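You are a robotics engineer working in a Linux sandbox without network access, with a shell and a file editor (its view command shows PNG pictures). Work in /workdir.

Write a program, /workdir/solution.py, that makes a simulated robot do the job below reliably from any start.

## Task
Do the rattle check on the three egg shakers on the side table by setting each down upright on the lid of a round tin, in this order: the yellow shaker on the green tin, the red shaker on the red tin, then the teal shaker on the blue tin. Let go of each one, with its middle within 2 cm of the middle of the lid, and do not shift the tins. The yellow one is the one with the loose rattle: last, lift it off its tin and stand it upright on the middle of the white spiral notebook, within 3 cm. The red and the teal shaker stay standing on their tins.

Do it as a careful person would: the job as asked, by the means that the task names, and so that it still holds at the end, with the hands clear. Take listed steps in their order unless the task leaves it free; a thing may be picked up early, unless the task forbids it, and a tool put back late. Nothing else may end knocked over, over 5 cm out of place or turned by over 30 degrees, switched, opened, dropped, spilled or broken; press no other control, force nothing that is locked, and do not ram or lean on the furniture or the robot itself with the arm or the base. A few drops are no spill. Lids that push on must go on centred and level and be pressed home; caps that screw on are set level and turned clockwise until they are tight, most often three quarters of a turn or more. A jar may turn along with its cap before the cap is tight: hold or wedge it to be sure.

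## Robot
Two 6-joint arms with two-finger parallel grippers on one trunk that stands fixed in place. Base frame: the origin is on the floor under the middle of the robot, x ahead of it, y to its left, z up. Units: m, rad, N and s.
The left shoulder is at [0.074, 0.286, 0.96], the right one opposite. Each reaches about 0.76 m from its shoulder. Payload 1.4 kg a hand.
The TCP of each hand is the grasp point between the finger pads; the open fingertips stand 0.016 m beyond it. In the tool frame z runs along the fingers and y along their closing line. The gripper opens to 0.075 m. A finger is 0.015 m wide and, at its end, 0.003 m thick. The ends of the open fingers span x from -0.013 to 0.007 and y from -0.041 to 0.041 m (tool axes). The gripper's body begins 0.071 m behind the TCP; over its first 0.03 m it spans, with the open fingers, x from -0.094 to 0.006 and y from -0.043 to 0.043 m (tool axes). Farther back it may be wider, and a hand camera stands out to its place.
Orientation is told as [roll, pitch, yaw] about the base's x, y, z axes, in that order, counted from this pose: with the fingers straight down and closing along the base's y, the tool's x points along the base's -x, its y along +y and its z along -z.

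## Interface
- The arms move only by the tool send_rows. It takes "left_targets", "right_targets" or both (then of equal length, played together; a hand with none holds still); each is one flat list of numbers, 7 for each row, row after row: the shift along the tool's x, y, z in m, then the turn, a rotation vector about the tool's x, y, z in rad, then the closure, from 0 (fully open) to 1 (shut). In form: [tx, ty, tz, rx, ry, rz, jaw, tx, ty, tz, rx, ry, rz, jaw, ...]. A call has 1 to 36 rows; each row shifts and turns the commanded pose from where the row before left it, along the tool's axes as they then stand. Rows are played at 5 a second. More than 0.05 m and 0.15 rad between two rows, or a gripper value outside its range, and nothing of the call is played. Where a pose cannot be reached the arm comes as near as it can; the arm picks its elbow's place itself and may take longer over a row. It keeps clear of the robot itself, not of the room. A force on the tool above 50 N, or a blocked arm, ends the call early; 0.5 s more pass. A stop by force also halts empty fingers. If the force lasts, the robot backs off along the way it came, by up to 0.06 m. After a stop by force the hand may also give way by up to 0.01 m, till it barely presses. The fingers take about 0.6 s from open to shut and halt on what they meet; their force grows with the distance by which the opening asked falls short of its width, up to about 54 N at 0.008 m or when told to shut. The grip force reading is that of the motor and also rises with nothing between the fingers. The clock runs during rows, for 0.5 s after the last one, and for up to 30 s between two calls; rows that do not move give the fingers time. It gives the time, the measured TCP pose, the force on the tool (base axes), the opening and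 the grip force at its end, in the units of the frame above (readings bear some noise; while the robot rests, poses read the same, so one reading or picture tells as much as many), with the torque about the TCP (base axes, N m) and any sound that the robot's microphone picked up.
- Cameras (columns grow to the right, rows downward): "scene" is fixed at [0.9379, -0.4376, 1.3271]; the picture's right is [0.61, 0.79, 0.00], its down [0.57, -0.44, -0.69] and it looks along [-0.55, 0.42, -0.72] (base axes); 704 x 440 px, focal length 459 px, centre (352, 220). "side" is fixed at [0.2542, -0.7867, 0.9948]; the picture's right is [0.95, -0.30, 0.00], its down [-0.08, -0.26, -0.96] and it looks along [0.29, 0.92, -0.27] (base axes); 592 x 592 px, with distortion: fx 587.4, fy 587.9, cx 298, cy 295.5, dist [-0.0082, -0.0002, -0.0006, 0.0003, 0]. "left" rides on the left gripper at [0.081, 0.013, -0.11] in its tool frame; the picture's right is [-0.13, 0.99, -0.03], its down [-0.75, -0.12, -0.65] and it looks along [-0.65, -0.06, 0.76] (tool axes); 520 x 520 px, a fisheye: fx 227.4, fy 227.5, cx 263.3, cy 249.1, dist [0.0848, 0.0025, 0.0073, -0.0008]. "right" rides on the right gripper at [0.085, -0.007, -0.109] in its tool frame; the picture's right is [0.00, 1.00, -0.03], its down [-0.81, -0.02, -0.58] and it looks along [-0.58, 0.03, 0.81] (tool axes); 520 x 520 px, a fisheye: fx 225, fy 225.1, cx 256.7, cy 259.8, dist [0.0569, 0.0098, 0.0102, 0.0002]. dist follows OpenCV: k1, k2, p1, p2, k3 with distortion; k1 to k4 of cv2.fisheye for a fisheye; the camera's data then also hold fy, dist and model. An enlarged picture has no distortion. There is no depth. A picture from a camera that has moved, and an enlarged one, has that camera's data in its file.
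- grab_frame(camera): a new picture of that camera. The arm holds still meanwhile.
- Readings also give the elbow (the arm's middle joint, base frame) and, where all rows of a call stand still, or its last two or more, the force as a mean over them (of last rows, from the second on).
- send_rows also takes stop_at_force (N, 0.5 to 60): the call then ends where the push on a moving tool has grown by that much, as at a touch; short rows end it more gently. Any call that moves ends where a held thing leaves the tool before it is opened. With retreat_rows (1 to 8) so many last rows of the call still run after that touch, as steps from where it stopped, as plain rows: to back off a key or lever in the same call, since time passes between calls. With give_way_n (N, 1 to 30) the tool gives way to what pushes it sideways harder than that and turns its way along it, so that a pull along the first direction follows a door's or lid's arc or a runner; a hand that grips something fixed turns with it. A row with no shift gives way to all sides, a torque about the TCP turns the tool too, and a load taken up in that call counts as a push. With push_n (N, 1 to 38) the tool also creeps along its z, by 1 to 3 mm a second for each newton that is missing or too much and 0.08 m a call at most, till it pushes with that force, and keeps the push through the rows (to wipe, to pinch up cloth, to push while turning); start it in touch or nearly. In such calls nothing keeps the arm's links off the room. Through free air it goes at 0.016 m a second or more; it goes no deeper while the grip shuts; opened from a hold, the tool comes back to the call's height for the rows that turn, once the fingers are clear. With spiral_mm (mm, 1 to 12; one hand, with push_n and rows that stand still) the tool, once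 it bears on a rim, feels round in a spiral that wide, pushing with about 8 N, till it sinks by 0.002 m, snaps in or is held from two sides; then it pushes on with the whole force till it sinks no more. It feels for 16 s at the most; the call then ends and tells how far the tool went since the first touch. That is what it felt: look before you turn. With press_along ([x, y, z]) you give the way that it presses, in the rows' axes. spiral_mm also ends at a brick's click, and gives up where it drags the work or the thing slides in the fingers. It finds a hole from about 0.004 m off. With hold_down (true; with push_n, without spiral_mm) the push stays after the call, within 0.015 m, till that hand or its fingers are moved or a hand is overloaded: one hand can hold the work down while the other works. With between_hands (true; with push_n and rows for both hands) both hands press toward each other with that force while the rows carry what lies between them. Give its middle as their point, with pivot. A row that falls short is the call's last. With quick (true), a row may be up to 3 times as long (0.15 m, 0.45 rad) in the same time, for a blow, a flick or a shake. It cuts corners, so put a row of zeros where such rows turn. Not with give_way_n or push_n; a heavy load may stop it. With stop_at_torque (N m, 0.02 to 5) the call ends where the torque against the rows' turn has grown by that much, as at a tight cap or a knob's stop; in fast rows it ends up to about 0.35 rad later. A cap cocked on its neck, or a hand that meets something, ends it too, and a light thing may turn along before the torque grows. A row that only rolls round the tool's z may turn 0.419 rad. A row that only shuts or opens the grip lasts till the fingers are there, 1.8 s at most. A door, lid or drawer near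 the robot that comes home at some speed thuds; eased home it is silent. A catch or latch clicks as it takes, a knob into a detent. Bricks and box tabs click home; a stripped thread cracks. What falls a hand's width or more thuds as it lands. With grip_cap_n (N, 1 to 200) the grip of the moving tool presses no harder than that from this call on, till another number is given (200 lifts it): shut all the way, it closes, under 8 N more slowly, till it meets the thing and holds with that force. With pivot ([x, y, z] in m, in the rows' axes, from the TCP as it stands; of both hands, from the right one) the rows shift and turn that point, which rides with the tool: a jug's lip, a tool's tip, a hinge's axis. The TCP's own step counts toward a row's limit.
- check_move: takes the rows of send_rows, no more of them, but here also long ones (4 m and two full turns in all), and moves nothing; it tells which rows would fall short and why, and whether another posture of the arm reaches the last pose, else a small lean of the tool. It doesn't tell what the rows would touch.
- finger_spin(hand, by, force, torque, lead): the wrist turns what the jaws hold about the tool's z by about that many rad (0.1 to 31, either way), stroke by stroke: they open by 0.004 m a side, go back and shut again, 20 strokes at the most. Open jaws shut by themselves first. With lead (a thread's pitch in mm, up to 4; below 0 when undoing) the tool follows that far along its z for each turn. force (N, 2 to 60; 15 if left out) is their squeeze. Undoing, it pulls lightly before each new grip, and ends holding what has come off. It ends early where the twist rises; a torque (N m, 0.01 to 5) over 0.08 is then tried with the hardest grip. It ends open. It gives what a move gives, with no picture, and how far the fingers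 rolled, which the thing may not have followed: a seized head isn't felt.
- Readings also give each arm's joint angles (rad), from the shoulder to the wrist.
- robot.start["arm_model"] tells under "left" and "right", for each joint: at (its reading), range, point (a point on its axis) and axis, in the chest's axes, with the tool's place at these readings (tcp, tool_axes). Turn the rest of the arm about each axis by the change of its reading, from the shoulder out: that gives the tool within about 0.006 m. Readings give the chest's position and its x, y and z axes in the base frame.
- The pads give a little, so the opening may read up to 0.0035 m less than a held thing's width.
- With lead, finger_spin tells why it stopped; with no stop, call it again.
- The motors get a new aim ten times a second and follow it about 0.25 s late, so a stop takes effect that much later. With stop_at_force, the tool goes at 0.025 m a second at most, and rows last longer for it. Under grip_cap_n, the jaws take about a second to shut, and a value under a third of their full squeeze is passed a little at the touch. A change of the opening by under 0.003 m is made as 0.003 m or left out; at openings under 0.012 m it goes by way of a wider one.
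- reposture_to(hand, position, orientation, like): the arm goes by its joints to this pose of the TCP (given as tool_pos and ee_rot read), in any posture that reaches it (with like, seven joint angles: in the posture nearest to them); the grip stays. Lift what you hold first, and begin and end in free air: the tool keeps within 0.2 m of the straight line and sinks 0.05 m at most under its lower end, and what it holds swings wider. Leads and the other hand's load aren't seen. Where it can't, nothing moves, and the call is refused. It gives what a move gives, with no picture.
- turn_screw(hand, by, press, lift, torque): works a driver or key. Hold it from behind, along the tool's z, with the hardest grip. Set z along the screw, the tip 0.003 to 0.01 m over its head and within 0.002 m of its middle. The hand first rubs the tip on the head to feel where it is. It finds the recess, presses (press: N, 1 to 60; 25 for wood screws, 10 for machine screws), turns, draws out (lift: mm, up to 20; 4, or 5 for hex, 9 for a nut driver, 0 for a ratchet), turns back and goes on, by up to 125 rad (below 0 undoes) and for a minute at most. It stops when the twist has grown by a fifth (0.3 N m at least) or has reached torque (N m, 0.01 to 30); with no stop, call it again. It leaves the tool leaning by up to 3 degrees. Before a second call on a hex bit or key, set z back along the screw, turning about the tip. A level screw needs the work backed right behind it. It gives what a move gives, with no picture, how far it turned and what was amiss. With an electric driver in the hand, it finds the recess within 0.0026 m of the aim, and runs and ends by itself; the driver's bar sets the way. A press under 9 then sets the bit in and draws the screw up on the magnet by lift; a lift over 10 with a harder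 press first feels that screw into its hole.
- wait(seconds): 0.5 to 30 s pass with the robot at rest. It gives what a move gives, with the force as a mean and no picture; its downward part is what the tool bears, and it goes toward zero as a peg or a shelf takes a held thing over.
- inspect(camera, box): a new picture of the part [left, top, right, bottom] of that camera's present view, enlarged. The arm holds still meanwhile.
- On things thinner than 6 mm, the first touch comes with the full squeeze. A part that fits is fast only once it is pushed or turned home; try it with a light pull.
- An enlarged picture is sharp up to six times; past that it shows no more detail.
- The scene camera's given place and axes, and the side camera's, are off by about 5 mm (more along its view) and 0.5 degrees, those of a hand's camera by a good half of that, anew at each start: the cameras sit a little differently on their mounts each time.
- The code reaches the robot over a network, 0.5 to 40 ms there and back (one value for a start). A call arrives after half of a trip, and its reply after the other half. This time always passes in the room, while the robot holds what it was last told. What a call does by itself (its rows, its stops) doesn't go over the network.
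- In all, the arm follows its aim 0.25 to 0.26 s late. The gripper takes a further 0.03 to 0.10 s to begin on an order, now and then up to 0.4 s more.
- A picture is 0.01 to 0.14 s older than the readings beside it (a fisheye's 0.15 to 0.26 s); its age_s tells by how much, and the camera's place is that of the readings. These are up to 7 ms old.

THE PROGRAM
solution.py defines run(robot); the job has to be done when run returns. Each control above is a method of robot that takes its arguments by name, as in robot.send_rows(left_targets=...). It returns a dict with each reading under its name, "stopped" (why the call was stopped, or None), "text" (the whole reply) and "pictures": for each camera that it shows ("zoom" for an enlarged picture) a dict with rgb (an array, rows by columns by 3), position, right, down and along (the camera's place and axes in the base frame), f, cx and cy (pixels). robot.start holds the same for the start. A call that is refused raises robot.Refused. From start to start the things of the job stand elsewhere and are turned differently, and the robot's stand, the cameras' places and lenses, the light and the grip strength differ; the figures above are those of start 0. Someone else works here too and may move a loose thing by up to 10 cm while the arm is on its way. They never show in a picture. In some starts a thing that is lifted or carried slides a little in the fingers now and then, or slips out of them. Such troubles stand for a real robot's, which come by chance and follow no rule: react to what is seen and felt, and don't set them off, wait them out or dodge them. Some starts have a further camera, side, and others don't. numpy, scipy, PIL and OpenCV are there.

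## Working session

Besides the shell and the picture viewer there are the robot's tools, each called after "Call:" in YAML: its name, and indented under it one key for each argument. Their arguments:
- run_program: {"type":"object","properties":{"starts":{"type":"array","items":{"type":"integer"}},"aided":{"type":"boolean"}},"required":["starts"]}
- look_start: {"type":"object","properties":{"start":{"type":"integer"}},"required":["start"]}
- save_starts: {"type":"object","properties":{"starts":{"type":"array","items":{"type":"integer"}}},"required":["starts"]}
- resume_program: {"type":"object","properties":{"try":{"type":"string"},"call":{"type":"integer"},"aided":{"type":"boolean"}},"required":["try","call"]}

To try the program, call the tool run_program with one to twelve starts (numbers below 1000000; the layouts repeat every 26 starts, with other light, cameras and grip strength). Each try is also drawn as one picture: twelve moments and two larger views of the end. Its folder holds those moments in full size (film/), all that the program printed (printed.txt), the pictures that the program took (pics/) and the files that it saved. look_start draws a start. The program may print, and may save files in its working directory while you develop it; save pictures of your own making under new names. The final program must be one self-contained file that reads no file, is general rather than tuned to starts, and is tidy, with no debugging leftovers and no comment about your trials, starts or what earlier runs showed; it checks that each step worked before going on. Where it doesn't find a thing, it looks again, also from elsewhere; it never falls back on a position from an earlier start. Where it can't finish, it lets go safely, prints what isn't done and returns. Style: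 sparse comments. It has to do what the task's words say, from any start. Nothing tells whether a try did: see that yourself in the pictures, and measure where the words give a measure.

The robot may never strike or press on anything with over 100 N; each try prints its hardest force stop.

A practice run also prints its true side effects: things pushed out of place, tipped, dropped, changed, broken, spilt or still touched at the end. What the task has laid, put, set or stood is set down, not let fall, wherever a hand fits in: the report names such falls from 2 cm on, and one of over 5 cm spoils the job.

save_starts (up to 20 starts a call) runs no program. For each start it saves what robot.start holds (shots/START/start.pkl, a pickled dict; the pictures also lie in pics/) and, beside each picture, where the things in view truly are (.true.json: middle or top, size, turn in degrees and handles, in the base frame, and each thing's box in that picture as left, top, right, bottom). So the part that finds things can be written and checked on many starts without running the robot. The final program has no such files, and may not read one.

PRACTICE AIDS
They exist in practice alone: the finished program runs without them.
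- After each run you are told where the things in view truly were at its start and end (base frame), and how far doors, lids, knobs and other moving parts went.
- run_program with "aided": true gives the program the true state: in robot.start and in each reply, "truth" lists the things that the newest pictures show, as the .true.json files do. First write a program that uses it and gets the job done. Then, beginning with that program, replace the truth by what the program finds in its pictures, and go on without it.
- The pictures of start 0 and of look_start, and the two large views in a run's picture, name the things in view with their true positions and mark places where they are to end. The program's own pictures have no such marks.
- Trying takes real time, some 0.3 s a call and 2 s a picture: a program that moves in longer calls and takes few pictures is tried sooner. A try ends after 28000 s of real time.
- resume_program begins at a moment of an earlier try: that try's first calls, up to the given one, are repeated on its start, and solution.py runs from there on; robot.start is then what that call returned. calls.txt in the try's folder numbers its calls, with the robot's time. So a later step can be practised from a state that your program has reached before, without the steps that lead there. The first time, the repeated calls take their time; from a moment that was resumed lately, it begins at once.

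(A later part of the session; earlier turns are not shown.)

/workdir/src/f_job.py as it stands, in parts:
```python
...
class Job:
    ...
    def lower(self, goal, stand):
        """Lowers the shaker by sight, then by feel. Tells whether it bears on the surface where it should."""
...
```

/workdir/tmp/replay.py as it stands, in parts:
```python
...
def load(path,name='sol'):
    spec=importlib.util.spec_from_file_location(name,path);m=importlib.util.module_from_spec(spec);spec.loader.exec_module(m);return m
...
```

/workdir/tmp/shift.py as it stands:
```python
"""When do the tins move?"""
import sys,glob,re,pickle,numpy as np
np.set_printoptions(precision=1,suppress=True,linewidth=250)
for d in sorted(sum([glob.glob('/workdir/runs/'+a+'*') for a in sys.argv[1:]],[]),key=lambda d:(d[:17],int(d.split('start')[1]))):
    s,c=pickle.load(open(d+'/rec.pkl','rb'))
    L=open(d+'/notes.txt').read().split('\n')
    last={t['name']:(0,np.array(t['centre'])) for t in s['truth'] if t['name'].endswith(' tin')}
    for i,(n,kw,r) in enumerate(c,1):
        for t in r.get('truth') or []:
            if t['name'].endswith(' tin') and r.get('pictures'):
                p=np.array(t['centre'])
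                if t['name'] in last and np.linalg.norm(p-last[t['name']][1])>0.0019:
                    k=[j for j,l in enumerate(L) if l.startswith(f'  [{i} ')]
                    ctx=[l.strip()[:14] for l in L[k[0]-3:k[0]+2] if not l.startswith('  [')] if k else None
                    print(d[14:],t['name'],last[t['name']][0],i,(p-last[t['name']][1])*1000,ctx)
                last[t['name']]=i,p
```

```bash
cd /workdir && cat src/c_world.py
```

```text
def directions(tilts, headings):
    tilt, heading = np.radians(np.meshgrid(tilts, headings)).reshape(2, -1)
    return np.c_[np.sin(tilt) * np.cos(heading), np.sin(tilt) * np.sin(heading), np.cos(tilt)]


def egg_rise(axis):
    return egg_extent(-axis[2])


# A shaker rests on its foot or on one of the two widest bands of its side, unless it leans on something.
LYING = 99
RESTING_AXES = np.r_[[UP], directions([78, LYING], range(0, 360, 6))]
AXES = np.r_[RESTING_AXES, directions([42, 60, 118], range(0, 360, 12))]
AXIS_FAVOUR = 0.05 * (np.arange(len(AXES)) < len(RESTING_AXES)) + 0.03 * (AXES[:, 2] == 1)


class World:
    """Kalman filter over the table's height, the things' sizes and places, and each camera's and arm's error."""

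    GATE = 30.0
    ARM_DOUBT = np.array([0.002] * 3 + [0.015, 0.02, 0.025, 0.025, 0.025, 0.025])
    ARM_PLAY = np.array([0.0005] * 3 + [0.0015, 0.0015, 0.0015, 0.002, 0.002, 0.002])
    ARM_DRIFT = np.array([0.004] * 3 + [0.007, 0.006, 0.008, 0.012, 0.012, 0.012])

    def __init__(self):
        doubts = {TABLE: [0.15], "scale": [0.015, 0.015]}
        doubts.update({name: [0.2, 0.2, 0] for name in EGGS + TINS})
        doubts.update({name: [0.004, 0.004, 0.007, 0.006, 0.006, 0.006] for name in FIXED_CAMERAS})
        doubts.update({name: self.ARM_DOUBT for name in SIDES})
        ends = np.cumsum([len(doubt) for doubt in doubts.values()])
        self.part = {name: slice(end - len(doubts[name]), end) for name, end in zip(doubts, ends)}
        self.cov = np.diag(np.concatenate(list(doubts.values())) ** 2)
        self.cov[self.part["scale"], self.part["scale"]] += 0.07**2
        self.state = np.zeros(len(self.cov))
        self.state[:3] = 0.6, 0.99, 1
        self.rests_on = {name: TABLE for name in EGGS}
        self.axis = {name: UP for name in EGGS + TINS}
        self.axis_fits = {name: [] for name in EGGS}
        self.known, self.seen, self.lost, self.held = set(), {}, set(), None
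        self.book_sightings, self.book_xy, self.book_turn = [], None, None
        self.wood = np.zeros((0, 2))
        self.last_tool = {}

    table = property(lambda self: self.state[0])
    egg_scale = property(lambda self: self.state[1])
    tin_scale = property(lambda self: self.state[2])
    book_size = property(lambda self: BOOK_SIZE * self.state[2])

    def scale(self, name, state=None):
        return (self.state if state is None else state)[1 if name in EGGS else 2]

    def level(self, support, state=None):
        state = self.state if state is None else state
        return state[0] + state[2] * {TABLE: 0, BOOK: BOOK_SIZE[2]}.get(support, TIN_HEIGHT)

    def upright(self, name):
        return self.axis[name][2] > 0.99

    def place(self, name, state=None):
        """A shaker's middle, or the middle of a lid's or the notebook's top."""
        state = self.state if state is None else state
        if name == BOOK:
            return np.append(self.book_xy, self.level(BOOK, state))
        if name in TINS:
            return state[self.part[name]] + UP * self.level(name, state)
        height = self.level(self.rests_on[name], state) + state[1] * egg_rise(self.axis[name])
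        return state[self.part[name]] + UP * height

    def correct(self, side, pose, jacobian, state):
        """Moves tool poses by an arm's error: a shift, and a turn of each joint."""
        error = state[self.part[side]]
        return twisted((pose[0] + error[:3], pose[1]), error[3:] @ jacobian)

    def camera(self, view, state=None):
        state = self.state if state is None else state
        if view.tool is None:
            error = state[self.part[view.source]]
            return view.position + view.axes @ error[:3], view.axes @ turn(error[3:])
        tcp, axes = self.correct(view.source, view.tool, view.jacobian, state)
        return tcp + axes @ view.mount[0], axes @ view.mount[1]

    def located(self, outline):
        eye, axes = self.camera(outline.view)
        return eye + axes @ outline.place * self.scale(outline.name)

    def book_gap(self, xy):
        local = (xy[..., :2] - self.book_xy) @ turn([0, 0, self.book_turn])[:2, :2]
        over = np.abs(local) - self.book_size[:2] / 2
        return np.linalg.norm(np.maximum(over, 0), axis=-1) + np.minimum(over.max(-1), 0)

    def support_at(self, xy):
        for tin in self.known & set(TINS):
            if distance(xy, self.place(tin)) < (TIN_RADIUS + 0.004) * self.tin_scale:
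                return tin
        return BOOK if BOOK in self.known and self.book_gap(xy) < 0 else TABLE

    def support_for(self, outline):
        """What a shaker seen so rests on: the surface that agrees best with its apparent size."""
        eye, spot = self.camera(outline.view)[0], self.located(outline)
        stretches = np.linspace(0.92, 1.08, 33)
        spots = eye + np.outer(stretches, spot - eye)
        supports = [self.support_at(s) for s in spots]
        off = spots[:, 2] - self.egg_scale * egg_rise(self.axis[outline.name]) - [self.level(s) for s in supports]
        return supports[np.argmin((off / 0.004) ** 2 + ((stretches - 1) / 0.025) ** 2)]

    def misfit(self, outlines, state):
        cameras = {view: self.camera(view, state) for view in {o.view for o in outlines}}
        errors = []
        for o in outlines:
            eye, axes = cameras[o.view]
            u, v, depth = o.frame @ ((self.place(o.name, state) - eye) @ axes) / self.scale(o.name, state)
            zoom = o.far / max(depth, 0.02)
            errors += [u * zoom, v * zoom, (zoom - 1) * o.radius]
        return np.array(errors)

    def weigh(self, outlines, freed):
        """The filter's update with the freed things' places forgotten, and how badly each outline fits the rest."""
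        prior, cov = self.state.copy(), self.cov.copy()
        for name in freed:
            part = self.part[name]
            nearest = min((o for o in outlines if o.name == name), key=lambda o: o.far)
            prior[part] = self.located(nearest) * [1, 1, 0]
            cov[part] = cov[:, part] = 0
            cov[part, part] = np.diag([0.2, 0.2, 0 if self.upright(name) else 0.01]) ** 2
        noise = block_diag(*[o.spread * (1 if o.clear or o.close_up else 4) for o in outlines])
        used = {TABLE, "scale"} | {o.name for o in outlines} | {o.view.source for o in outlines}
        state, steps = prior, 1e-6 * np.eye(len(prior))
        for _ in range(8):
            error = self.misfit(outlines, state)
            slope = np.zeros((len(error), len(state)))
            for i in np.r_[tuple(self.part[name] for name in used)]:
                slope[:, i] = (self.misfit(outlines, state + steps[i]) - error) / 1e-6
            weight = np.linalg.inv(slope @ cov @ slope.T + noise)
            pull = weight @ (error + slope @ (prior - state))
            state, before = prior - cov @ slope.T @ pull, state
            if np.abs(state - before).max() < 0.001:
                break
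        blocks = [slice(i, i + 3) for i in range(0, len(error), 3)]
        badness = [pull[b] @ np.linalg.solve(weight[b, b], pull[b]) for b in blocks]
        cov = cov - cov @ slope.T @ weight @ slope @ cov
        return state, (cov + cov.T) / 2, badness

    def absorb(self, outlines):
        """Takes in the outlines that agree. A clear one that disagrees means that its thing has been moved."""
        outlines, freed, rested = list(outlines), set(), dict(self.rests_on)

        def free(outline):
            freed.add(outline.name)
            if outline.name in EGGS:
                self.rests_on[outline.name] = self.support_for(outline)

        for outline in sorted(outlines, key=lambda o: -o.far):
            if outline.name not in self.known:
                free(outline)
        while outlines:
            state, cov, badness = self.weigh(outlines, freed & {o.name for o in outlines})
            worst = outlines[int(np.argmax(badness))]
            if max(badness) < self.GATE:
                self.state, self.cov = state, cov
                break
            note("   misfit", worst.view.source, worst.name, round(max(badness)), worst.clear, worst.name in freed)  #dbg
            if self.believes(worst) and worst.name not in freed:
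                free(worst)
            else:
                outlines.remove(worst)
        names = {o.name for o in outlines}
        self.rests_on.update({name: rested[name] for name in EGGS if name not in names})
        self.known, self.lost = self.known | names, self.lost - names
        self.seen.update({o.name: o for o in sorted(outlines, key=lambda o: o.merit)})

    def believes(self, outline):
        return outline.clear or (outline.name in self.lost and outline.likely and outline.purity > 0.85)

    def on_table(self, outline):
        spot, eye = self.located(outline), self.camera(outline.view)[0]
        slack = 0.03 + 0.1 * np.linalg.norm(spot - eye) + 2 * np.sqrt(self.cov[0, 0])
        near = not self.known or min(distance(spot, self.place(name)) for name in self.known) < 0.5
        return near and abs(spot[2] - self.table - 0.03) < slack

    def sight(self, view, name, axis):
        """The thing's outline: where it is expected, or else wherever a clear one shows."""
        eye, axes = self.camera(view)
        up, axis = UP @ axes, axis @ axes
        expected = None
        if name in self.known:
            seed = (self.place(name) - eye) @ axes / self.scale(name)
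            if view.shows(seed) and np.linalg.norm(seed) > NEAREST:
                expected = Outline(view, name, seed, up, axis)
                if expected.clear or (expected.close_up and expected.likely):
                    return expected
        found = [Outline(view, name, seed, up, axis) for seed in blob_seeds(view, name)]
        found = [o for o in found if self.believes(o) and self.on_table(o)]
        if found:
            return max(found, key=lambda o: o.merit)
        return expected if expected and expected.likely else None

    def drift(self, view):
        tcp, axes = self.last_tool.get(view.source, view.tool)
        way = np.linalg.norm(view.tool[0] - tcp) + 0.2 * np.linalg.norm(rotvec(axes.T @ view.tool[1]))
        part = self.part[view.source]
        self.cov[part, part] += np.diag(self.ARM_PLAY**2 + way * self.ARM_DRIFT**2)
        self.last_tool[view.source] = view.tool

    def loosen(self, name, doubt):
        part = self.part[name]
        self.cov[part, part] += doubt**2 * np.eye(3)
        if self.upright(name):
            height = part.stop - 1
            self.state[height] = self.cov[height] = self.cov[:, height] = 0

    def observe(self, views, doubted=()):
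        """Takes in new views. The axis is found anew for the shakers that are doubted or do not stand."""
        for view in views:
            if view.tool is not None:
                self.drift(view)
        names = [name for name in TINS + EGGS if name != self.held]
        before = {egg: (self.place(egg), len(self.axis_fits[egg])) for egg in EGGS}
        for name in names:
            if name in EGGS and (name in doubted or not self.upright(name)):
                self.find_axis(views, name)
            self.loosen(name, 0.0004)
        self.seen = {}
        self.absorb(filter(None, (self.sight(view, name, self.axis[name]) for view in views for name in names)))
        for egg, (place, count) in before.items():
            if distance(place, self.place(egg)) > 0.01:
                del self.axis_fits[egg][:count]
        self.place_book()

    def find_axis(self, views, egg):
        fits, rough = self.axis_fits[egg], [self.axis[egg], *directions([90], range(0, 180, 45)), UP]
        for view in views:
            outlines = list(filter(None, (self.sight(view, egg, axis) for axis in rough)))
            if outlines:
                fits.append(max(outlines, key=lambda o: o.merit).axis_fits(AXES @ self.camera(view)[1]))
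        if fits:
            best = np.argmax(np.mean(fits, 0) + AXIS_FAVOUR)
            self.axis[egg], change = AXES[best], np.linalg.norm(AXES[best] - self.axis[egg])
            self.loosen(egg, 0.005 * change)
            note("   axis", egg, len(fits), "tilt", round(np.degrees(np.arccos(AXES[best, 2]))), "heading", round(np.degrees(np.arctan2(AXES[best, 1], AXES[best, 0]))), "fit %.2f flipped %.2f upright %.2f" % (np.mean(fits, 0)[best], np.mean(fits, 0)[AXES @ AXES[best] < -0.8].max(initial=0), np.mean(fits, 0)[0]))  #dbg

    def put(self, egg, middle, axis, support):
        """Notes where a shaker was let go."""
        part = self.part[egg]
        self.held, self.rests_on[egg], self.axis[egg] = None, support, UP if axis[2] > 0.9 else axis
        self.state[part], self.axis_fits[egg] = middle * [1, 1, 0], []
        self.cov[part] = self.cov[:, part] = 0
        self.loosen(egg, 0.008)

    def observe_book(self, view):
        eye, axes = self.camera(view)
        others = self.known - {BOOK}
        if not others or eye[2] < self.table + 0.09:
            return
        if BOOK in self.known:
            middle, reach = self.place(BOOK), 0.15
        else:
            middle, reach = np.append(np.mean([self.place(n)[:2] for n in others], 0), self.level(BOOK)), 0.4
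        score, xy, angle = fit_book(TopView(view, (eye, axes), middle, reach + 0.19, 0.002), self.book_size, reach)
        note("   book", view.source, round(score, 2), xy)  #dbg
        if score < 0.55:
            return
        ray = unit(np.append(xy, middle[2]) - eye)
        sighting = Sighting(((score - 0.5) * ray[2]) ** 2, view, ray @ axes, angle)
        if BOOK in self.known and distance(xy, self.book_xy) > 0.02:
            if score < 0.7 and sighting.trust < max(s.trust for s in self.book_sightings):
                return
            self.book_sightings = []
        self.book_sightings.append(sighting)
        self.known.add(BOOK)
        self.seen[BOOK] = sighting
        self.place_book()

    def place_book(self):
        """Places the notebook by its sightings, with what is now known of the cameras and the table."""
        if self.book_sightings:
            rays = [(eye, axes @ s.ray) for s in self.book_sightings for eye, axes in [self.camera(s.view)]]
            spots = [eye + ray * (self.level(BOOK) - eye[2]) / ray[2] for eye, ray in rays]
            self.book_xy = np.average(spots, 0, [s.trust for s in self.book_sightings])[:2]
            self.book_turn = max(self.book_sightings, key=lambda s: s.trust).angle

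    def observe_wood(self, view):
        """Adds the bare wood round the things to the map of the table's top."""
        places = np.array([self.place(name) for name in self.known - {BOOK}])
        top = TopView(view, self.camera(view), np.append(places.mean(0)[:2], self.table), 0.4, 0.005)
        near = distance(top.xy[:, :, None], places).min(2)
        wood = cv2.morphologyEx((top.wood() & (near < 0.16)).astype(np.uint8), cv2.MORPH_OPEN, np.ones((3, 3)))
        labels = cv2.connectedComponents(wood, connectivity=4)[1]
        sizes = np.bincount(labels[near < 0.07], minlength=2)
        cells = top.xy[labels == 1 + np.argmax(sizes[1:])]
        self.wood = np.unique(np.rint(np.r_[self.wood, cells] * 200), axis=0) / 200
```

```bash
cd /workdir && python3 tmp/jlag.py v 019_start74 | head -50; python3 - <<'E'
import pickle,glob,collections,re
C=collections.Counter()
for d in sorted(glob.glob('/workdir/runs/0*/rec.pkl')):
    if d<'/workdir/runs/012': continue
    s,c=pickle.load(open(d,'rb'))
    for i,(n,kw,r) in enumerate(c,1):
        if n=='send_rows' and (r['stopped'] or 'as far as' in r['text'] or 'short' in r['text']):
            print(d[14:-8],i,r['stopped'],[l[:260] for l in r['text'].split('\n') if 'row' in l or 'stop' in l.lower()])
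E
```

```text
1 r 16   dz -136 move [  61.    1. -122.] lag [12.  5. -8.] read-aim [ 4. -0.  5.]
3 r 6   dz -28 move [  73.   52. -136.] lag [ 9.  4. -2.] read-aim [4. 0. 4.]
5 r 5   dz -30 move [114. -40. -80.] lag [15. -7. -8.] read-aim [ 0. -1.  4.]
7 r 4   dz -20 move [ 82. -49. -41.] lag [11. -3. -8.] read-aim [ 1. -0.  3.]
9 r 3   dz -8 move [ 31. -12. -19.] lag [12. -7. -9.] read-aim [-0. -0.  3.]
11 r 2   dz 3 move [-14.   7.  10.] lag [ 0.  0. -0.] read-aim [ 0. -0.  0.]
12 r 4 G dz 0 move [0. 0. 0.] lag [-0.  0.  0.] read-aim [ 1. -1.  0.]
14 r 16   dz 42 move [  56. -139.   82.] lag [ 17. -19.   5.] read-aim [ 0. -1.  4.]
16 r 3   dz -8 move [ 48. -66.   8.] lag [ 17. -27.  14.] read-aim [-2.  1.  3.]
18 r 2   dz 2 move [  9. -29.  20.] lag [ 18. -28.  21.] read-aim [-1.  2.  4.]
20 r 3   dz -10 move [ 33. -26.  -7.] lag [ 17. -24.  14.] read-aim [-2.  2.  4.]
21 r 3   dz -8 move [-1. 31. -7.] lag [13.  1. 16.] read-aim [ 6.  6. 10.]
22 r 2   dz -3 move [ 4.  6. -9.] lag [16.  3. 19.] read-aim [ 9.  6. 12.]
23 r 2   dz -3 move [  5.   5. -10.] lag [21.  9.  9.] read-aim [10.  7. 16.]
24 r 3   dz 16 move [-21.  -9.  -9.] lag [ 3. -2.  3.] read-aim [ 1. -0.  1.]
26 r 2   dz 2 move [-3.  1. -2.] lag [-0. -0.  1.] read-aim [ 0. -1. -0.]
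27 r 4 G dz 0 move [0. 0. 0.] lag [-1. -2.  1.] read-aim [-0. -1. -1.]
29 r 11   dz 104 move [-101.   29.   72.] lag [-16.  -3.  16.] read-aim [-1. -1. -8.]
31 r 15   dz -44 move [ 15.  21. -20.] lag [-3. -6.  9.] read-aim [-2.  2. -2.]
33 r 5   dz -30 move [ 82. -13. -62.] lag [ 13. -18.   9.] read-aim [-2.  2.  3.]
35 r 5   dz -30 move [ 96. -54. -34.] lag [ 15. -20.   7.] read-aim [-3.  1.  3.]
37 r 5   dz -24 move [ 85. -61. -26.] lag [ 15. -15.  -2.] read-aim [-2.  0.  4.]
39 r 3   dz -9 move [ 31. -22.  -9.] lag [ 15. -17.  -3.] read-aim [-2.  0.  3.]
41 r 2   dz 3 move [-17.  19.   3.] lag [-1.  2.  0.] read-aim [0. 0. 0.]
42 r 4 G dz 0 move [0. 0. 0.] lag [-0. -4.  4.] read-aim [-1.  0. -1.]
44 r 14   dz 34 move [ 27. -68.  41.] lag [11. -8.  4.] read-aim [ 1. -1.  4.]
46 r 3   dz -13 move [ 37. -14. -23.] lag [  9.  -8. -11.] read-aim [-2. -1.  2.]
47 r 3   dz -10 move [ 6. 14. 18.] lag [15.  4. 10.] read-aim [ 9.  3. 11.]
48 r 2   dz -3 move [ 4.  4. -2.] lag [18.  5. 20.] read-aim [12.  4. 13.]
49 r 3   dz 13 move [-18.  -5. -20.] lag [ 2. -0.  1.] read-aim [1. 0. 1.]
51 r 2   dz 1 move [-2.  1. -3.] lag [ 0.  1. -3.] read-aim [ 0. -1.  0.]
52 r 4 G dz 0 move [0. 0. 0.] lag [-0.  1. -2.] read-aim [ 0. -0.  0.]
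54 r 11   dz 108 move [-110.   30.   80.] lag [-17.   2.  10.] read-aim [-1. -1. -7.]
56 r 16   dz 193 move [-30. -21. 106.] lag [  8. -24.  12.] read-aim [-4.  1. -3.]
57 l 16   dz -204 move [ 111.  -34. -161.] lag [ 14.  -3. -17.] read-aim [-1. -1.  3.]
59 l 5   dz -30 move [112. -55. -61.] lag [ 14.  -7. -12.] read-aim [-1. -2.  3.]
61 l 5   dz -30 move [113. -72. -42.] lag [ 15.  -7. -12.] read-aim [-1. -2.  3.]
63 l 4   dz -16 move [ 60. -39. -22.] lag [14. -2. -6.] read-aim [ 2. -4.  5.]
65 l 3   dz -10 move [ 34. -17. -18.] lag [ 15.  -8. -14.] read-aim [-1. -1.  3.]
67 l 2   dz 1 move [ -1. -10.  10.] lag [15. -8. -3.] read-aim [ 1. -3.  5.]
69 l 2   dz 5 move [-15.   7.   3.] lag [ 1. -2.  2.] read-aim [-0. -1.  1.]
70 l 4 G dz 0 move [0. 0. 0.] lag [ 1. -2.  2.] read-aim [-0. -1.  0.]
72 l 21   dz 43 move [ 144. -277.  126.] lag [ 16. -23.   7.] read-aim [1. 3. 3.]
74 l 3   dz -3 move [  90. -182.   92.] lag [ 16. -23.  10.] read-aim [2. 2. 3.]
76 l 2   dz 2 move [  81. -179.   98.] lag [ 41. -84.  41.] read-aim [-1.  3. -0.]
78 l 2   dz -2 move [-10.  28. -18.] lag [ 21. -51.  19.] read-aim [-3.  2. -3.]
80 l 3   dz -13 move [ 17.  19. -36.] lag [ 16. -30.   1.] read-aim [-2.  2. -1.]
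81 l 3   dz -16 move [ 3. 30. 11.] lag [24. -9. 21.] read-aim [ 9. -4. 16.]
82 l 2   dz -5 move [ 5.  5. -3.] lag [29. 12. 10.] read-aim [14. -6. 25.]
83 l 2   dz -6 move [ 24. -35.  27.] lag [ 52. -27.  43.] read-aim [16. -9. 31.]
012_start24 60 stopped in row 12 (right hand): the held thing left the tool; the commanded pose is now the measured one ['stopped in row 12 (right hand): the held thing left the tool; the commanded pose is now the measured one']
012_start25 63 stopped in row 6 (left hand): the held thing left the tool; the commanded pose is now the measured one ['stopped in row 6 (left hand): the held thing left the tool; the commanded pose is now the measured one']
014_start1 14 test drop []
014_start2 70 test drop []
014_start3 90 test drop []
014_start3 94 stopped in row 9 (right hand): the force on the tool passed its limit at 61 N (the readings are from after the stop); the commanded pose is now the measured one ['stops so far: 1, the hardest at 61 N', 'stopped in row 9 (right hand): the force on the tool passed its limit at 61 N (the readings are from after the stop); the commanded pose is now the measured one']
014_start4 66 test drop []
014_start5 74 test drop []
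014_start5 126 stopped in row 7 (left hand): the force on the tool passed its limit at 50 N (the readings are from after the stop); the commanded pose is now the measured one ['stops so far: 1, the hardest at 50 N', 'stopped in row 7 (left hand): the force on the tool passed its limit at 50 N (the readings are from after the stop); the commanded pose is now the measured one']
014_start5 168 stopped in row 5 (left hand): the force on the tool passed its limit at 50 N (the readings are from after the stop); the commanded pose is now the measured one ['stops so far: 2, the hardest at 50 N', 'stopped in row 5 (left hand): the force on the tool passed its limit at 50 N (the readings are from after the stop); the commanded pose is now the measured one']
014_start7 38 test drop []
015_start3 92 test drop []
015_start5 65 test drop []
015_start6 94 test drop []
015_start7 46 test drop []
016_start58 47 stopped in row 7 (right hand): the held thing left the tool; the commanded pose is now the measured one ['stopped in row 7 (right hand): the held thing left the tool; the commanded pose is now the measured one']
019_start74 90 stopped in row 1 (left hand): the force on the tool passed its limit at 202 N (the readings are from after the stop); the commanded pose is now the measured one ['stops so far: 1, the hardest at 202 N', 'stopped in row 1 (left hand): the force on the tool passed its limit at 202 N (the readings are from after the stop); the commanded pose is now the measured one']Traceback (most recent call last):
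  File "/workdir/tmp/jlag.py", line 18, in <module>
    if V: print(i,side[0],len(rows),'G' if 'grip_cap_n' in kw else ' ','dz %.0f'%(dz*1000),'move',mv[1:4]*1000,'lag',lag[1:4]*1000,'read-aim',(rd[0]-p)*1000)
          ~~~~~^^^^^^^^^^^^^^^^^^^^^^^^^^^^^^^^^^^^^^^^^^^^^^^^^^^^^^^^^^^^^^^^^^^^^^^^^^^^^^^^^^^^^^^^^^^^^^^^^^^^^^^^^^^^^^^^^^^^^^^^^^^^^^^^^^^^^^^^^^^^^^
BrokenPipeError: [Errno 32] Broken pipe
```

```bash
cd /workdir && python3 tmp/jlag.py v 019_start74 2>/dev/null | sed -n 48,60p; python3 - <<'E'
import pickle,glob,collections,re
s,c=pickle.load(open('/workdir/runs/019_start74/rec.pkl','rb'))
for i in range(79,91):
    n,kw,r=c[i]
    if n=='send_rows': print(i+1,r['left_tool_pos'],r['left_wrist_force'],r['left_joint angles'],[l[:200] for l in r['text'].split('\n') if 'row' in l or 'comm' in l])
print(c[84][2]['text'])
print([k for k in c[84][2]])
E
```

```text
81 l 3   dz -16 move [ 3. 30. 11.] lag [24. -9. 21.] read-aim [ 9. -4. 16.]
82 l 2   dz -5 move [ 5.  5. -3.] lag [29. 12. 10.] read-aim [14. -6. 25.]
83 l 2   dz -6 move [ 24. -35.  27.] lag [ 52. -27.  43.] read-aim [16. -9. 31.]
84 l 5   dz -33 move [44.  3. 27.] lag [ 81. -28. 134.] read-aim [ 41. -21.  63.]
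85 l 5   dz -34 move [  7.  89. -13.] lag [ 90.  37. 157.] read-aim [ 68. -34.  95.]
86 l 5   dz -32 move [  2. 102. -19.] lag [110.  63. 218.] read-aim [ 96. -48. 122.]
87 l 2   dz 0 move [0. 0. 0.] lag [110.  63. 218.] read-aim [ 96. -48. 122.]
89 l 2   dz -0 move [ 3. -6.  4.] lag [112.  59. 221.] read-aim [ 96. -48. 122.]
90 l 4 G dz 0 move [0. 0. 0.] lag [ 86.  59. 184.] read-aim [ 83. -41.  99.]
92 l 13   dz 135 move [-111.   74.   37.] lag [-39.  35. -35.] read-aim [ -4.   3. -18.]
94 l 21   dz 192 move [-14.  -3.  63.] lag [-30.  47. -45.] read-aim [ 1. -4.  2.]
95 r 18   dz -212 move [ 79. -90. -14.] lag [ 16. -26.  17.] read-aim [-1.  0.  3.]
99 r 8   dz 17 move [-113.  123.  131.] lag [ -5. -18.  20.] read-aim [-4.  1. -7.]
80 [0.6617, -0.009, 0.6208] [0.2, 0.6, 0.6] [0.485, 1.89, 0.0, 0.23, 0.096, 1.634, 0.087] []
81 [0.6627, -0.0086, 0.6218] [-1.9, 1.6, 3.4] [0.483, 1.866, 0.0, 0.278, 0.066, 1.634, 0.084] []
82 [0.6655, -0.0092, 0.6266] [0.8, 0.0, 2.6] [0.482, 1.859, 0.0, 0.279, 0.066, 1.632, 0.082] []
83 [0.6653, -0.0094, 0.6259] [1.1, -0.9, 3.3] [0.483, 1.866, 0.0, 0.269, 0.07, 1.634, 0.08] []
84 [0.6698, -0.011, 0.6254] [0.6, -0.3, 8.4] [0.483, 1.869, 0.0, 0.295, -0.005, 1.639, 0.08] []
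85 [0.6701, -0.0106, 0.6233] [3.3, -1.1, 8.8] [0.482, 1.841, 0.0, 0.372, -0.07, 1.639, 0.079] []
86 [0.6683, -0.0094, 0.6188] [5.0, -3.7, 11.9] [0.483, 1.812, 0.0, 0.473, -0.162, 1.641, 0.079] []
87 [0.6683, -0.0094, 0.6188] [5.5, -2.4, 10.9] [0.483, 1.812, 0.0, 0.473, -0.162, 1.641, 0.079] []
89 [0.6684, -0.0094, 0.6188] [0.7, -0.8, 12.6] [0.483, 1.812, 0.0, 0.473, -0.162, 1.641, 0.079] []
90 [0.6556, -0.0016, 0.5957] [-8.1, 3.8, 5.8] [0.482, 1.841, 0.0, 0.464, -0.12, 1.642, 0.086] ['stopped in row 1 (left hand): the force on the tool passed its limit at 202 N (the readings are from after the stop); the commanded pose is now the measured one']
time: 103.4
left_tool_pos: [0.6701, -0.0106, 0.6233]
left_ee_rot: [-0.054, -0.998, -0.337]
left_wrist_force: [3.3, -1.1, 8.8]
left_ft_torque: [0.22, 0.15, 0.03]
left_gripper_width: 0.0416
left_gripper_force: 17.2
left_joint angles: [0.482, 1.841, 0.0, 0.372, -0.07, 1.639, 0.079]
left_elbow: [0.3029, 0.1732, 0.8889]
right_tool_pos: [0.4267, -0.1876, 0.9224]
right_ee_rot: [-0.005, -0.288, 0.289]
right_wrist_force: [-0.9, -0.5, -1.8]
right_ft_torque: [0.02, -0.02, 0.0]
right_gripper_width: 0.075
right_gripper_force: 0.1
right_joint angles: [0.3, 0.346, 0.0, 1.639, 0.871, 1.58, 0.009]
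right_elbow: [0.1639, -0.2679, 1.2081]
left joints allow a turn about the tool's z of: [2.094, -1.92]
chest position: [-0.0002, 0.0, 0.9599]
chest axes: [[1.0, 0.0, 0.0003], [0.0, 1.0, 0.0], [-0.0003, 0.0, 1.0]]
['stopped', 'text', 'time', 'left_tool_pos', 'left_ee_rot', 'left_wrist_force', 'left_ft_torque', 'left_gripper_width', 'left_gripper_force', 'left_joint angles', 'left_elbow', 'right_tool_pos', 'right_ee_rot', 'right_wrist_force', 'right_ft_torque', 'right_gripper_width', 'right_gripper_force', 'right_joint angles', 'right_elbow', "left joints allow a turn about the tool's z of", 'chest position', 'chest axes', 'truth', 'pictures']
```

```bash
cd /workdir && grep -rh "as far as" runs/*/*.txt | cut -c1-400 | sort | uniq -c | sort -rn | head; grep -rhoE "stopped[^\n]{0,200}" runs/*/*.txt | sed -E 's/[0-9]+/N/g' | sort | uniq -c | sort -rn | head -20
```

```text
      1 spare [-0.024]  12.9 cmd [ 0.7691 -0.1751  0.75  ] err mm [-20.3  -1.3   6.6] deg [ 0.1 -0.6 -0.3] F [-1.8, -0.4, 2.0] w 0.075 0.0 None [('right hand out of reach, approached as far as the arm can', 'row 1 (row 1: the arm is stretched; short by 0.007 m and 0.0 rad)')]
      1    !! cut short None ['right hand out of reach, approached as far as the arm can: row 1 (row 1: the arm is stretched; short by 0.004 m and 0.0 rad)'] [-0.0028 -0.0073 -0.012 ]
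      1    !! cut short None ["right hand out of reach, approached as far as the arm can: row 8 (row 8: the arm would meet the robot's body; short by 0.025 m and 0.0 rad)"] [-0.0012  0.001   0.0614]
      1    !! cut short None ["right hand out of reach, approached as far as the arm can: row 8 (row 8: the arm would meet the robot's body; short by 0.025 m and 0.0 rad)"] [-0.0007 -0.0004  0.0607]
      1    !! cut short None ["right hand out of reach, approached as far as the arm can: row 8 (row 8: the arm would meet the robot's body; short by 0.025 m and 0.0 rad)"] [-0.0002  0.0016  0.061 ]
      1    !! cut short None ["right hand out of reach, approached as far as the arm can: row 8 (row 8: the arm would meet the robot's body; short by 0.025 m and 0.0 rad)"] [ 0.0003 -0.0003  0.0607]
      1    !! cut short None ["right hand out of reach, approached as far as the arm can: row 8 (row 8: the arm would meet the robot's body; short by 0.024 m and 0.0 rad)"] [-0.0004  0.0002  0.0606]
      1    !! cut short None ["right hand out of reach, approached as far as the arm can: row 8 (row 8: the arm would meet the robot's body; short by 0.022 m and 0.0 rad)"] [0.0006 0.     0.0583]
      1    !! cut short None ["right hand out of reach, approached as far as the arm can: row 12 (row 12: the arm would meet the robot's body; short by 0.028 m and 0.0 rad)"] [-0.0007 -0.002   0.0629]
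      1    !! cut short None ["right hand out of reach, approached as far as the arm can: row 10 (row 10: the arm would meet the robot's body; short by 0.02 m and 0.0 rad)"] [ 0.0018 -0.0015  0.0583]
     10 stopped
      9 stopped i
      3 stopped', 'text', 'time', 'left_tool_pos', 'left_ee_rot', 'left_wrist_force', 'left_ft_torque', 'left_gripper_width', 'left_gripper_force', 'left_joi
      1 stopped': No
      1 stopped', 'text', 'take
      1 stopped', 'text', 'N.N times; it has a
```

```bash
cd /workdir && python3 - <<'E'
import pickle,glob,collections,re
C=collections.Counter()
for d in sorted(glob.glob('/workdir/runs/0*/rec.pkl')):
    try: s,c=pickle.load(open(d,'rb'))
    except Exception as e: continue
    for i,x in enumerate(c,1):
        if len(x)!=3: continue
        n,kw,r=x
        if n=='send_rows':
            for l in r['text'].split('\n'):
                k=re.sub(r'[-0-9.]+','N',l)
                if not re.match(r'(left|right)[_ ]|time|chest',l): C[k]+=1
for k,v in C.most_common(): print(v,k[:400])
E
```

```text
273 stops so far: N, the hardest at N N
3 stopped in row N (left hand): the force on the tool passed its limit at N N (the readings are from after the stop); the commanded pose is now the measured one
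2 stopped in row N (right hand): the held thing left the tool; the commanded pose is now the measured one
1 stopped in row N (left hand): the held thing left the tool; the commanded pose is now the measured one
1 stopped in row N (right hand): the force on the tool passed its limit at N N (the readings are from after the stop); the commanded pose is now the measured one
```

```bash
cd /workdir && grep -rl "as far as" runs/*/*.txt; f=$(grep -rl "spare \[-0.024\]" runs/*/*.txt); grep -B6 -A8 "as far as" $f | cut -c1-260; for f in $(grep -rl "short by 0.004 m" runs/*/*.txt); do grep -B6 -A12 "as far as" $f | cut -c1-200; done
```

```text
runs/005_start0/printed.txt
runs/007_start6/notes.txt
runs/009_start19/notes.txt
spare [0.0079]  10.6 cmd [ 0.7376 -0.1807  0.75  ] err mm [0.4 2.2 7.3] deg [ 0.1 -0.5 -0.3] F [-13.9, -2.3, 3.0] w 0.075 0.2 None []
      [0.178, 1.414, 0.0, 0.649, 0.164, 1.578, 0.005]
spare [0.0039]  11.3 cmd [ 0.7415 -0.18    0.75  ] err mm [0.6 4.4 7.3] deg [ 0.1 -0.4 -0.1] F [-13.2, -1.4, 3.5] w 0.075 0.0 None []
      [0.182, 1.464, 0.0, 0.543, 0.22, 1.578, 0.005]
spare [-0.0041]  12.2 cmd [ 0.7494 -0.1786  0.75  ] err mm [-0.6  2.2  6.5] deg [ 0.1 -0.6 -0.3] F [-2.1, 0.2, 1.4] w 0.075 0.1 None []
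      [0.178, 1.592, 0.0, 0.288, 0.344, 1.578, 0.005]
spare [-0.024]  12.9 cmd [ 0.7691 -0.1751  0.75  ] err mm [-20.3  -1.3   6.6] deg [ 0.1 -0.6 -0.3] F [-1.8, -0.4, 2.0] w 0.075 0.0 None [('right hand out of reach, approached as far as the arm can', 'row 1 (row 1: the arm is stretched; short by 0.007 m and 0.0
      [0.178, 1.592, 0.0, 0.288, 0.344, 1.578, 0.005]
spare [-0.0041]  14.2 cmd [ 0.7494 -0.1786  0.75  ] err mm [-23.4  -5.3  -8.8] deg [-0.1  0.8 -0.4] F [4.8, 0.6, -1.8] w 0.075 0.1 None []
      [0.175, 1.374, 0.0, 0.785, 0.089, 1.576, 0.005]
spare [0.0359]  16.3 cmd [ 0.71   -0.1855  0.75  ] err mm [-23.9  -7.6 -10.9] deg [-0.1  1.1 -0.6] F [7.1, 0.4, -3.4] w 0.075 0.1 None []
      [0.169, 1.178, 0.0, 1.201, -0.126, 1.574, 0.005]
  [56 t62.8] look ys? z61 arm [ 18.9   1.7 -10.2  -0.3   2.2   1.2] dh1.8 sc 1.022 1.032 | egg [0.667, 0.036, 0.663] tilt 6 up 25.0 est-true [-5.1 -0.2  5.3] esttilt 5
   lower lack [ 9.9 -2.4 -5.5] deg [ 0.3 -0.6  0.9]
   misfit right blue tin 83 False False
   held 0.74 0.56 [0.7 0.3 5.7] 0.0448
  [58 t64.2] look ys?,rt? z56 arm [16.  -3.  -9.1 -0.5  2.6  2.4] dh2.5 sc 1.021 1.031 | egg [0.673, 0.02, 0.661] tilt 5 up 23.0 est-true [-5.6  4.7  2.5] esttilt 4
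   lower lack [ 4.3  7.6 -0.1] deg [-0.  -2.2  1.3]
   !! cut short None ['right hand out of reach, approached as far as the arm can: row 1 (row 1: the arm is stretched; short by 0.004 m and 0.0 rad)'] [-0.0028 -0.0073 -0.012 ]
SETBACK the hand met something
   misfit side red shaker 64 True False
  [64 t69.0] all ys,ts?,rs,bt,rt,gt?,nn z137 arm [19.4  3.2  0.8 -1.8  4.   0.6] dh1.4 sc 1.025 1.035 | egg [0.676, 0.021, 0.661] tilt 0 up 23.0
DONE ('red shaker', 'red tin', 0.02)
PLAN teal shaker Goal(support='blue tin', spot=None, axis=array([0., 0., 1.])) left cost 1.7 tilt 48 place tilt 48 [-3.7  0.   0.6]
  park right [ 0.3916 -0.1598  0.9199]
   route 0.2 [array([0.665, 0.032, 0.137]), array([ 0.392, -0.16 ,  0.31 ]), array([ 0.392, -0.16 ,  0.31 ])]
   route 0.2 [array([0.391, 0.162, 0.308]), array([0.515, 0.237, 0.116]), array([0.515, 0.237, 0.116])]
  [67 t76.9] look rs?,ys,ts,rt,gt?,bt z129 arm [ 0.7 -2.3 -3.8 -0.2  0.7  0.3] dh0.8 sc 1.026 1.036 | egg [0.524, 0.235, 0.638] tilt 0 up 0.0
   take lack [78.6  6.4 65.7] deg [-0.1  0.2 -0.4]
  [69 t79.0] look ts,bt?,rt?,gt? z83 arm [ 1.6 -1.9 -4.7 -0.1  1.   0.4] dh0.9 sc 1.025 1.036 | egg [0.524, 0.235, 0.638] tilt 0 up 0.0
   take lack [39.9 -0.2 40.2] deg [-0.3 -0.5 -0.3]
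```

```bash
cd /workdir && python3 tmp/shift.py 017 019; cat tmp/sinks.py; python3 tmp/sinks.py 017 | cut -c1-220; cat tmp/ed.py
```

```text
017_start52 fader grease tin 75 80 [ 2. -1.  0.] ['sink gap 1.7 s', 'sink gap -0.5 ', 'held 0.78 0.28', 'down [ 5.5 -3.']
017_start67 flux tin 16 21 [4. 2. 0.] ['sink gap 0.2 s', 'sink gap 0.7 s', 'held 0.81 0.7 ', 'down [-0.5 -0.']
017_start70 fader grease tin 68 73 [ 3. -1.  0.] ['sink gap -0.4 ', 'sink gap -0.5 ', 'held 0.78 0.25', 'down [ 5.  -2.']
017_start74 flux tin 127 129 [-2. -1.  0.] ['down [ 9.9 -4.', 'tips 15.0', "DONE ('teal sh"]
017_start75 fader grease tin 70 76 [ 2. -1.  0.] ['sink gap 0.3 s', 'sink gap 0.1 s', 'held 0.77 0.4 ', 'down [ 7.1 -2.']
019_start52 fader grease tin 87 93 [ 3. -2.  0.] ['sink gap -0.0 ', 'sink gap -0.4 ', 'held 0.73 0.3 ', 'down [ 4.2 -0.']
019_start52 flux tin 111 114 [ 0. -2.  0.] ['take lack [2.7', 'held 0.85 0.73', 'route 1.9 [arr']
019_start67 flux tin 17 23 [4. 1. 0.] ['sink gap -0.4 ', 'sink gap -1.0 ', 'held 0.8 0.69 ', 'down [ 0.8  0.']
019_start67 tip cleaner tin 43 49 [3. 1. 0.] ['sink gap -0.4 ', 'sink gap -0.5 ', 'held 0.65 0.44', 'down [4.6 2.8 ']
019_start67 fader grease tin 71 76 [ 4. -2.  0.] ['sink gap 0.9 s', 'sink gap -0.8 ', 'held 0.79 0.34', 'down [10.8 -4.']
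019_start70 flux tin 17 23 [3. 2. 0.] ['sink gap 0.2 s', 'sink gap -0.0 ', 'held 0.82 0.68', 'down [2.3 0.9 ']
019_start70 tip cleaner tin 45 51 [6. 2. 0.] ['sink gap -0.4 ', 'sink gap -0.7 ', 'held 0.62 0.35', 'down [ 0.2 -0.']
019_start70 fader grease tin 75 81 [ 4. -1.  0.] ['sink gap -0.8 ', 'sink gap -1.0 ', 'held 0.74 0.26', 'down [ 3.5 -1.']
019_start74 flux tin 19 25 [2. 1. 0.] ['sink gap -0.3 ', 'sink gap -0.6 ', 'held 0.83 0.63', 'down [ 2.7 -0.']
019_start74 fader grease tin 79 88 [12. -5.  0.] ['sink gap 7.5 s', 'misfit left bl', 'held 0.71 0.28', 'down [ 0.3 -2.']
019_start74 flux tin 88 91 [-10.  -4.   0.] ['down [ 0.3 -2.', 'tips 10.2', '!! cut short s', 'misfit left gr']
019_start75 flux tin 17 23 [2. 0. 0.] ['sink gap -0.2 ', 'sink gap -0.3 ', 'held 0.66 0.67', 'down [0.9 1.4 ']
019_start75 fader grease tin 76 82 [ 3. -1.  0.] ['sink gap -0.8 ', 'sink gap -0.6 ', 'held 0.81 0.36', 'down [ 4.1 -2.']
import sys,glob,re,numpy as np
ends=[]
for d in sorted(sum([glob.glob('/workdir/runs/'+a+'*') for a in sys.argv[1:]],[])):
    cur=[];o=[]
    for l in open(d+'/notes.txt'):
        m=re.search(r'sink gap (\S+) sunk (\S+)',l)
        if m: cur.append((float(m[1]),float(m[2])))
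        elif cur:
            o.append('%.1f:'%cur[0][0]+','.join('%.1f'%c[1] for c in cur));ends.append(cur[-2][0] if len(cur)>1 else cur[-1][0]-cur[-1][1]);cur=[]
    print(d[14:],'  '.join(o))
print(np.percentile(ends,[0,5,25,50,75,95,100]))
017_start52 2.4:0.2,0.7,0.1  2.7:2.5,0.5,0.2  1.7:2.2,-0.7  7.0:-0.4,0.5,2.9,2.5,1.8
017_start58 0.5:0.3,0.3  18.2:1.1,2.3,2.8,1.0,5.0,3.2,2.8,0.1  2.7:1.9,1.3,0.1  2.4:1.6,0.2,0.1
017_start60 1.5:0.7,0.7  4.5:0.1,3.9,0.2  4.1:2.5,1.5,0.3  1.3:0.6,1.9
017_start62 0.9:0.4,0.5  0.9:0.3,0.3  3.5:1.5,0.8,0.4  0.9:0.4,0.4
017_start67 0.2:-0.5,0.4  2.2:-0.9,3.6  1.3:1.5,-0.1  2.5:1.0,2.2,-0.2
017_start70 2.6:0.3,2.0,0.5  3.2:1.9,1.1,0.0  -0.4:0.1,0.0  3.3:2.4,0.7,0.1
017_start74 1.4:0.7,0.5  0.9:0.4,0.2  1.6:0.5,1.7  1.7:0.2,1.3  2.6:0.3,0.2,0.2
017_start75 9.9:-0.8,3.0,6.9,0.7,-0.2  1.2:-0.4,0.9  4.8:4.5,0.2,-0.4  1.6:1.7,0.3
[-0.4   0.2   0.9   1.3   1.7   3.28  4.4 ]
import re
def sub(f,a,b,n=1):
    s=open(f).read();assert s.count(a)>=1,(f,a);assert n!=1 or s.count(a)==1,(f,a,s.count(a));open(f,'w').write(s.replace(a,b))
def cut(f,a,b,new):
    s=open(f).read();i=s.index(a);j=s.index(b,i);open(f,'w').write(s[:i]+new+s[j:])
A,B,C,D,E,F=['/workdir/src/'+n for n in 'a_kin.py b_vision.py c_world.py d_hand.py e_plan.py f_job.py'.split()]
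```

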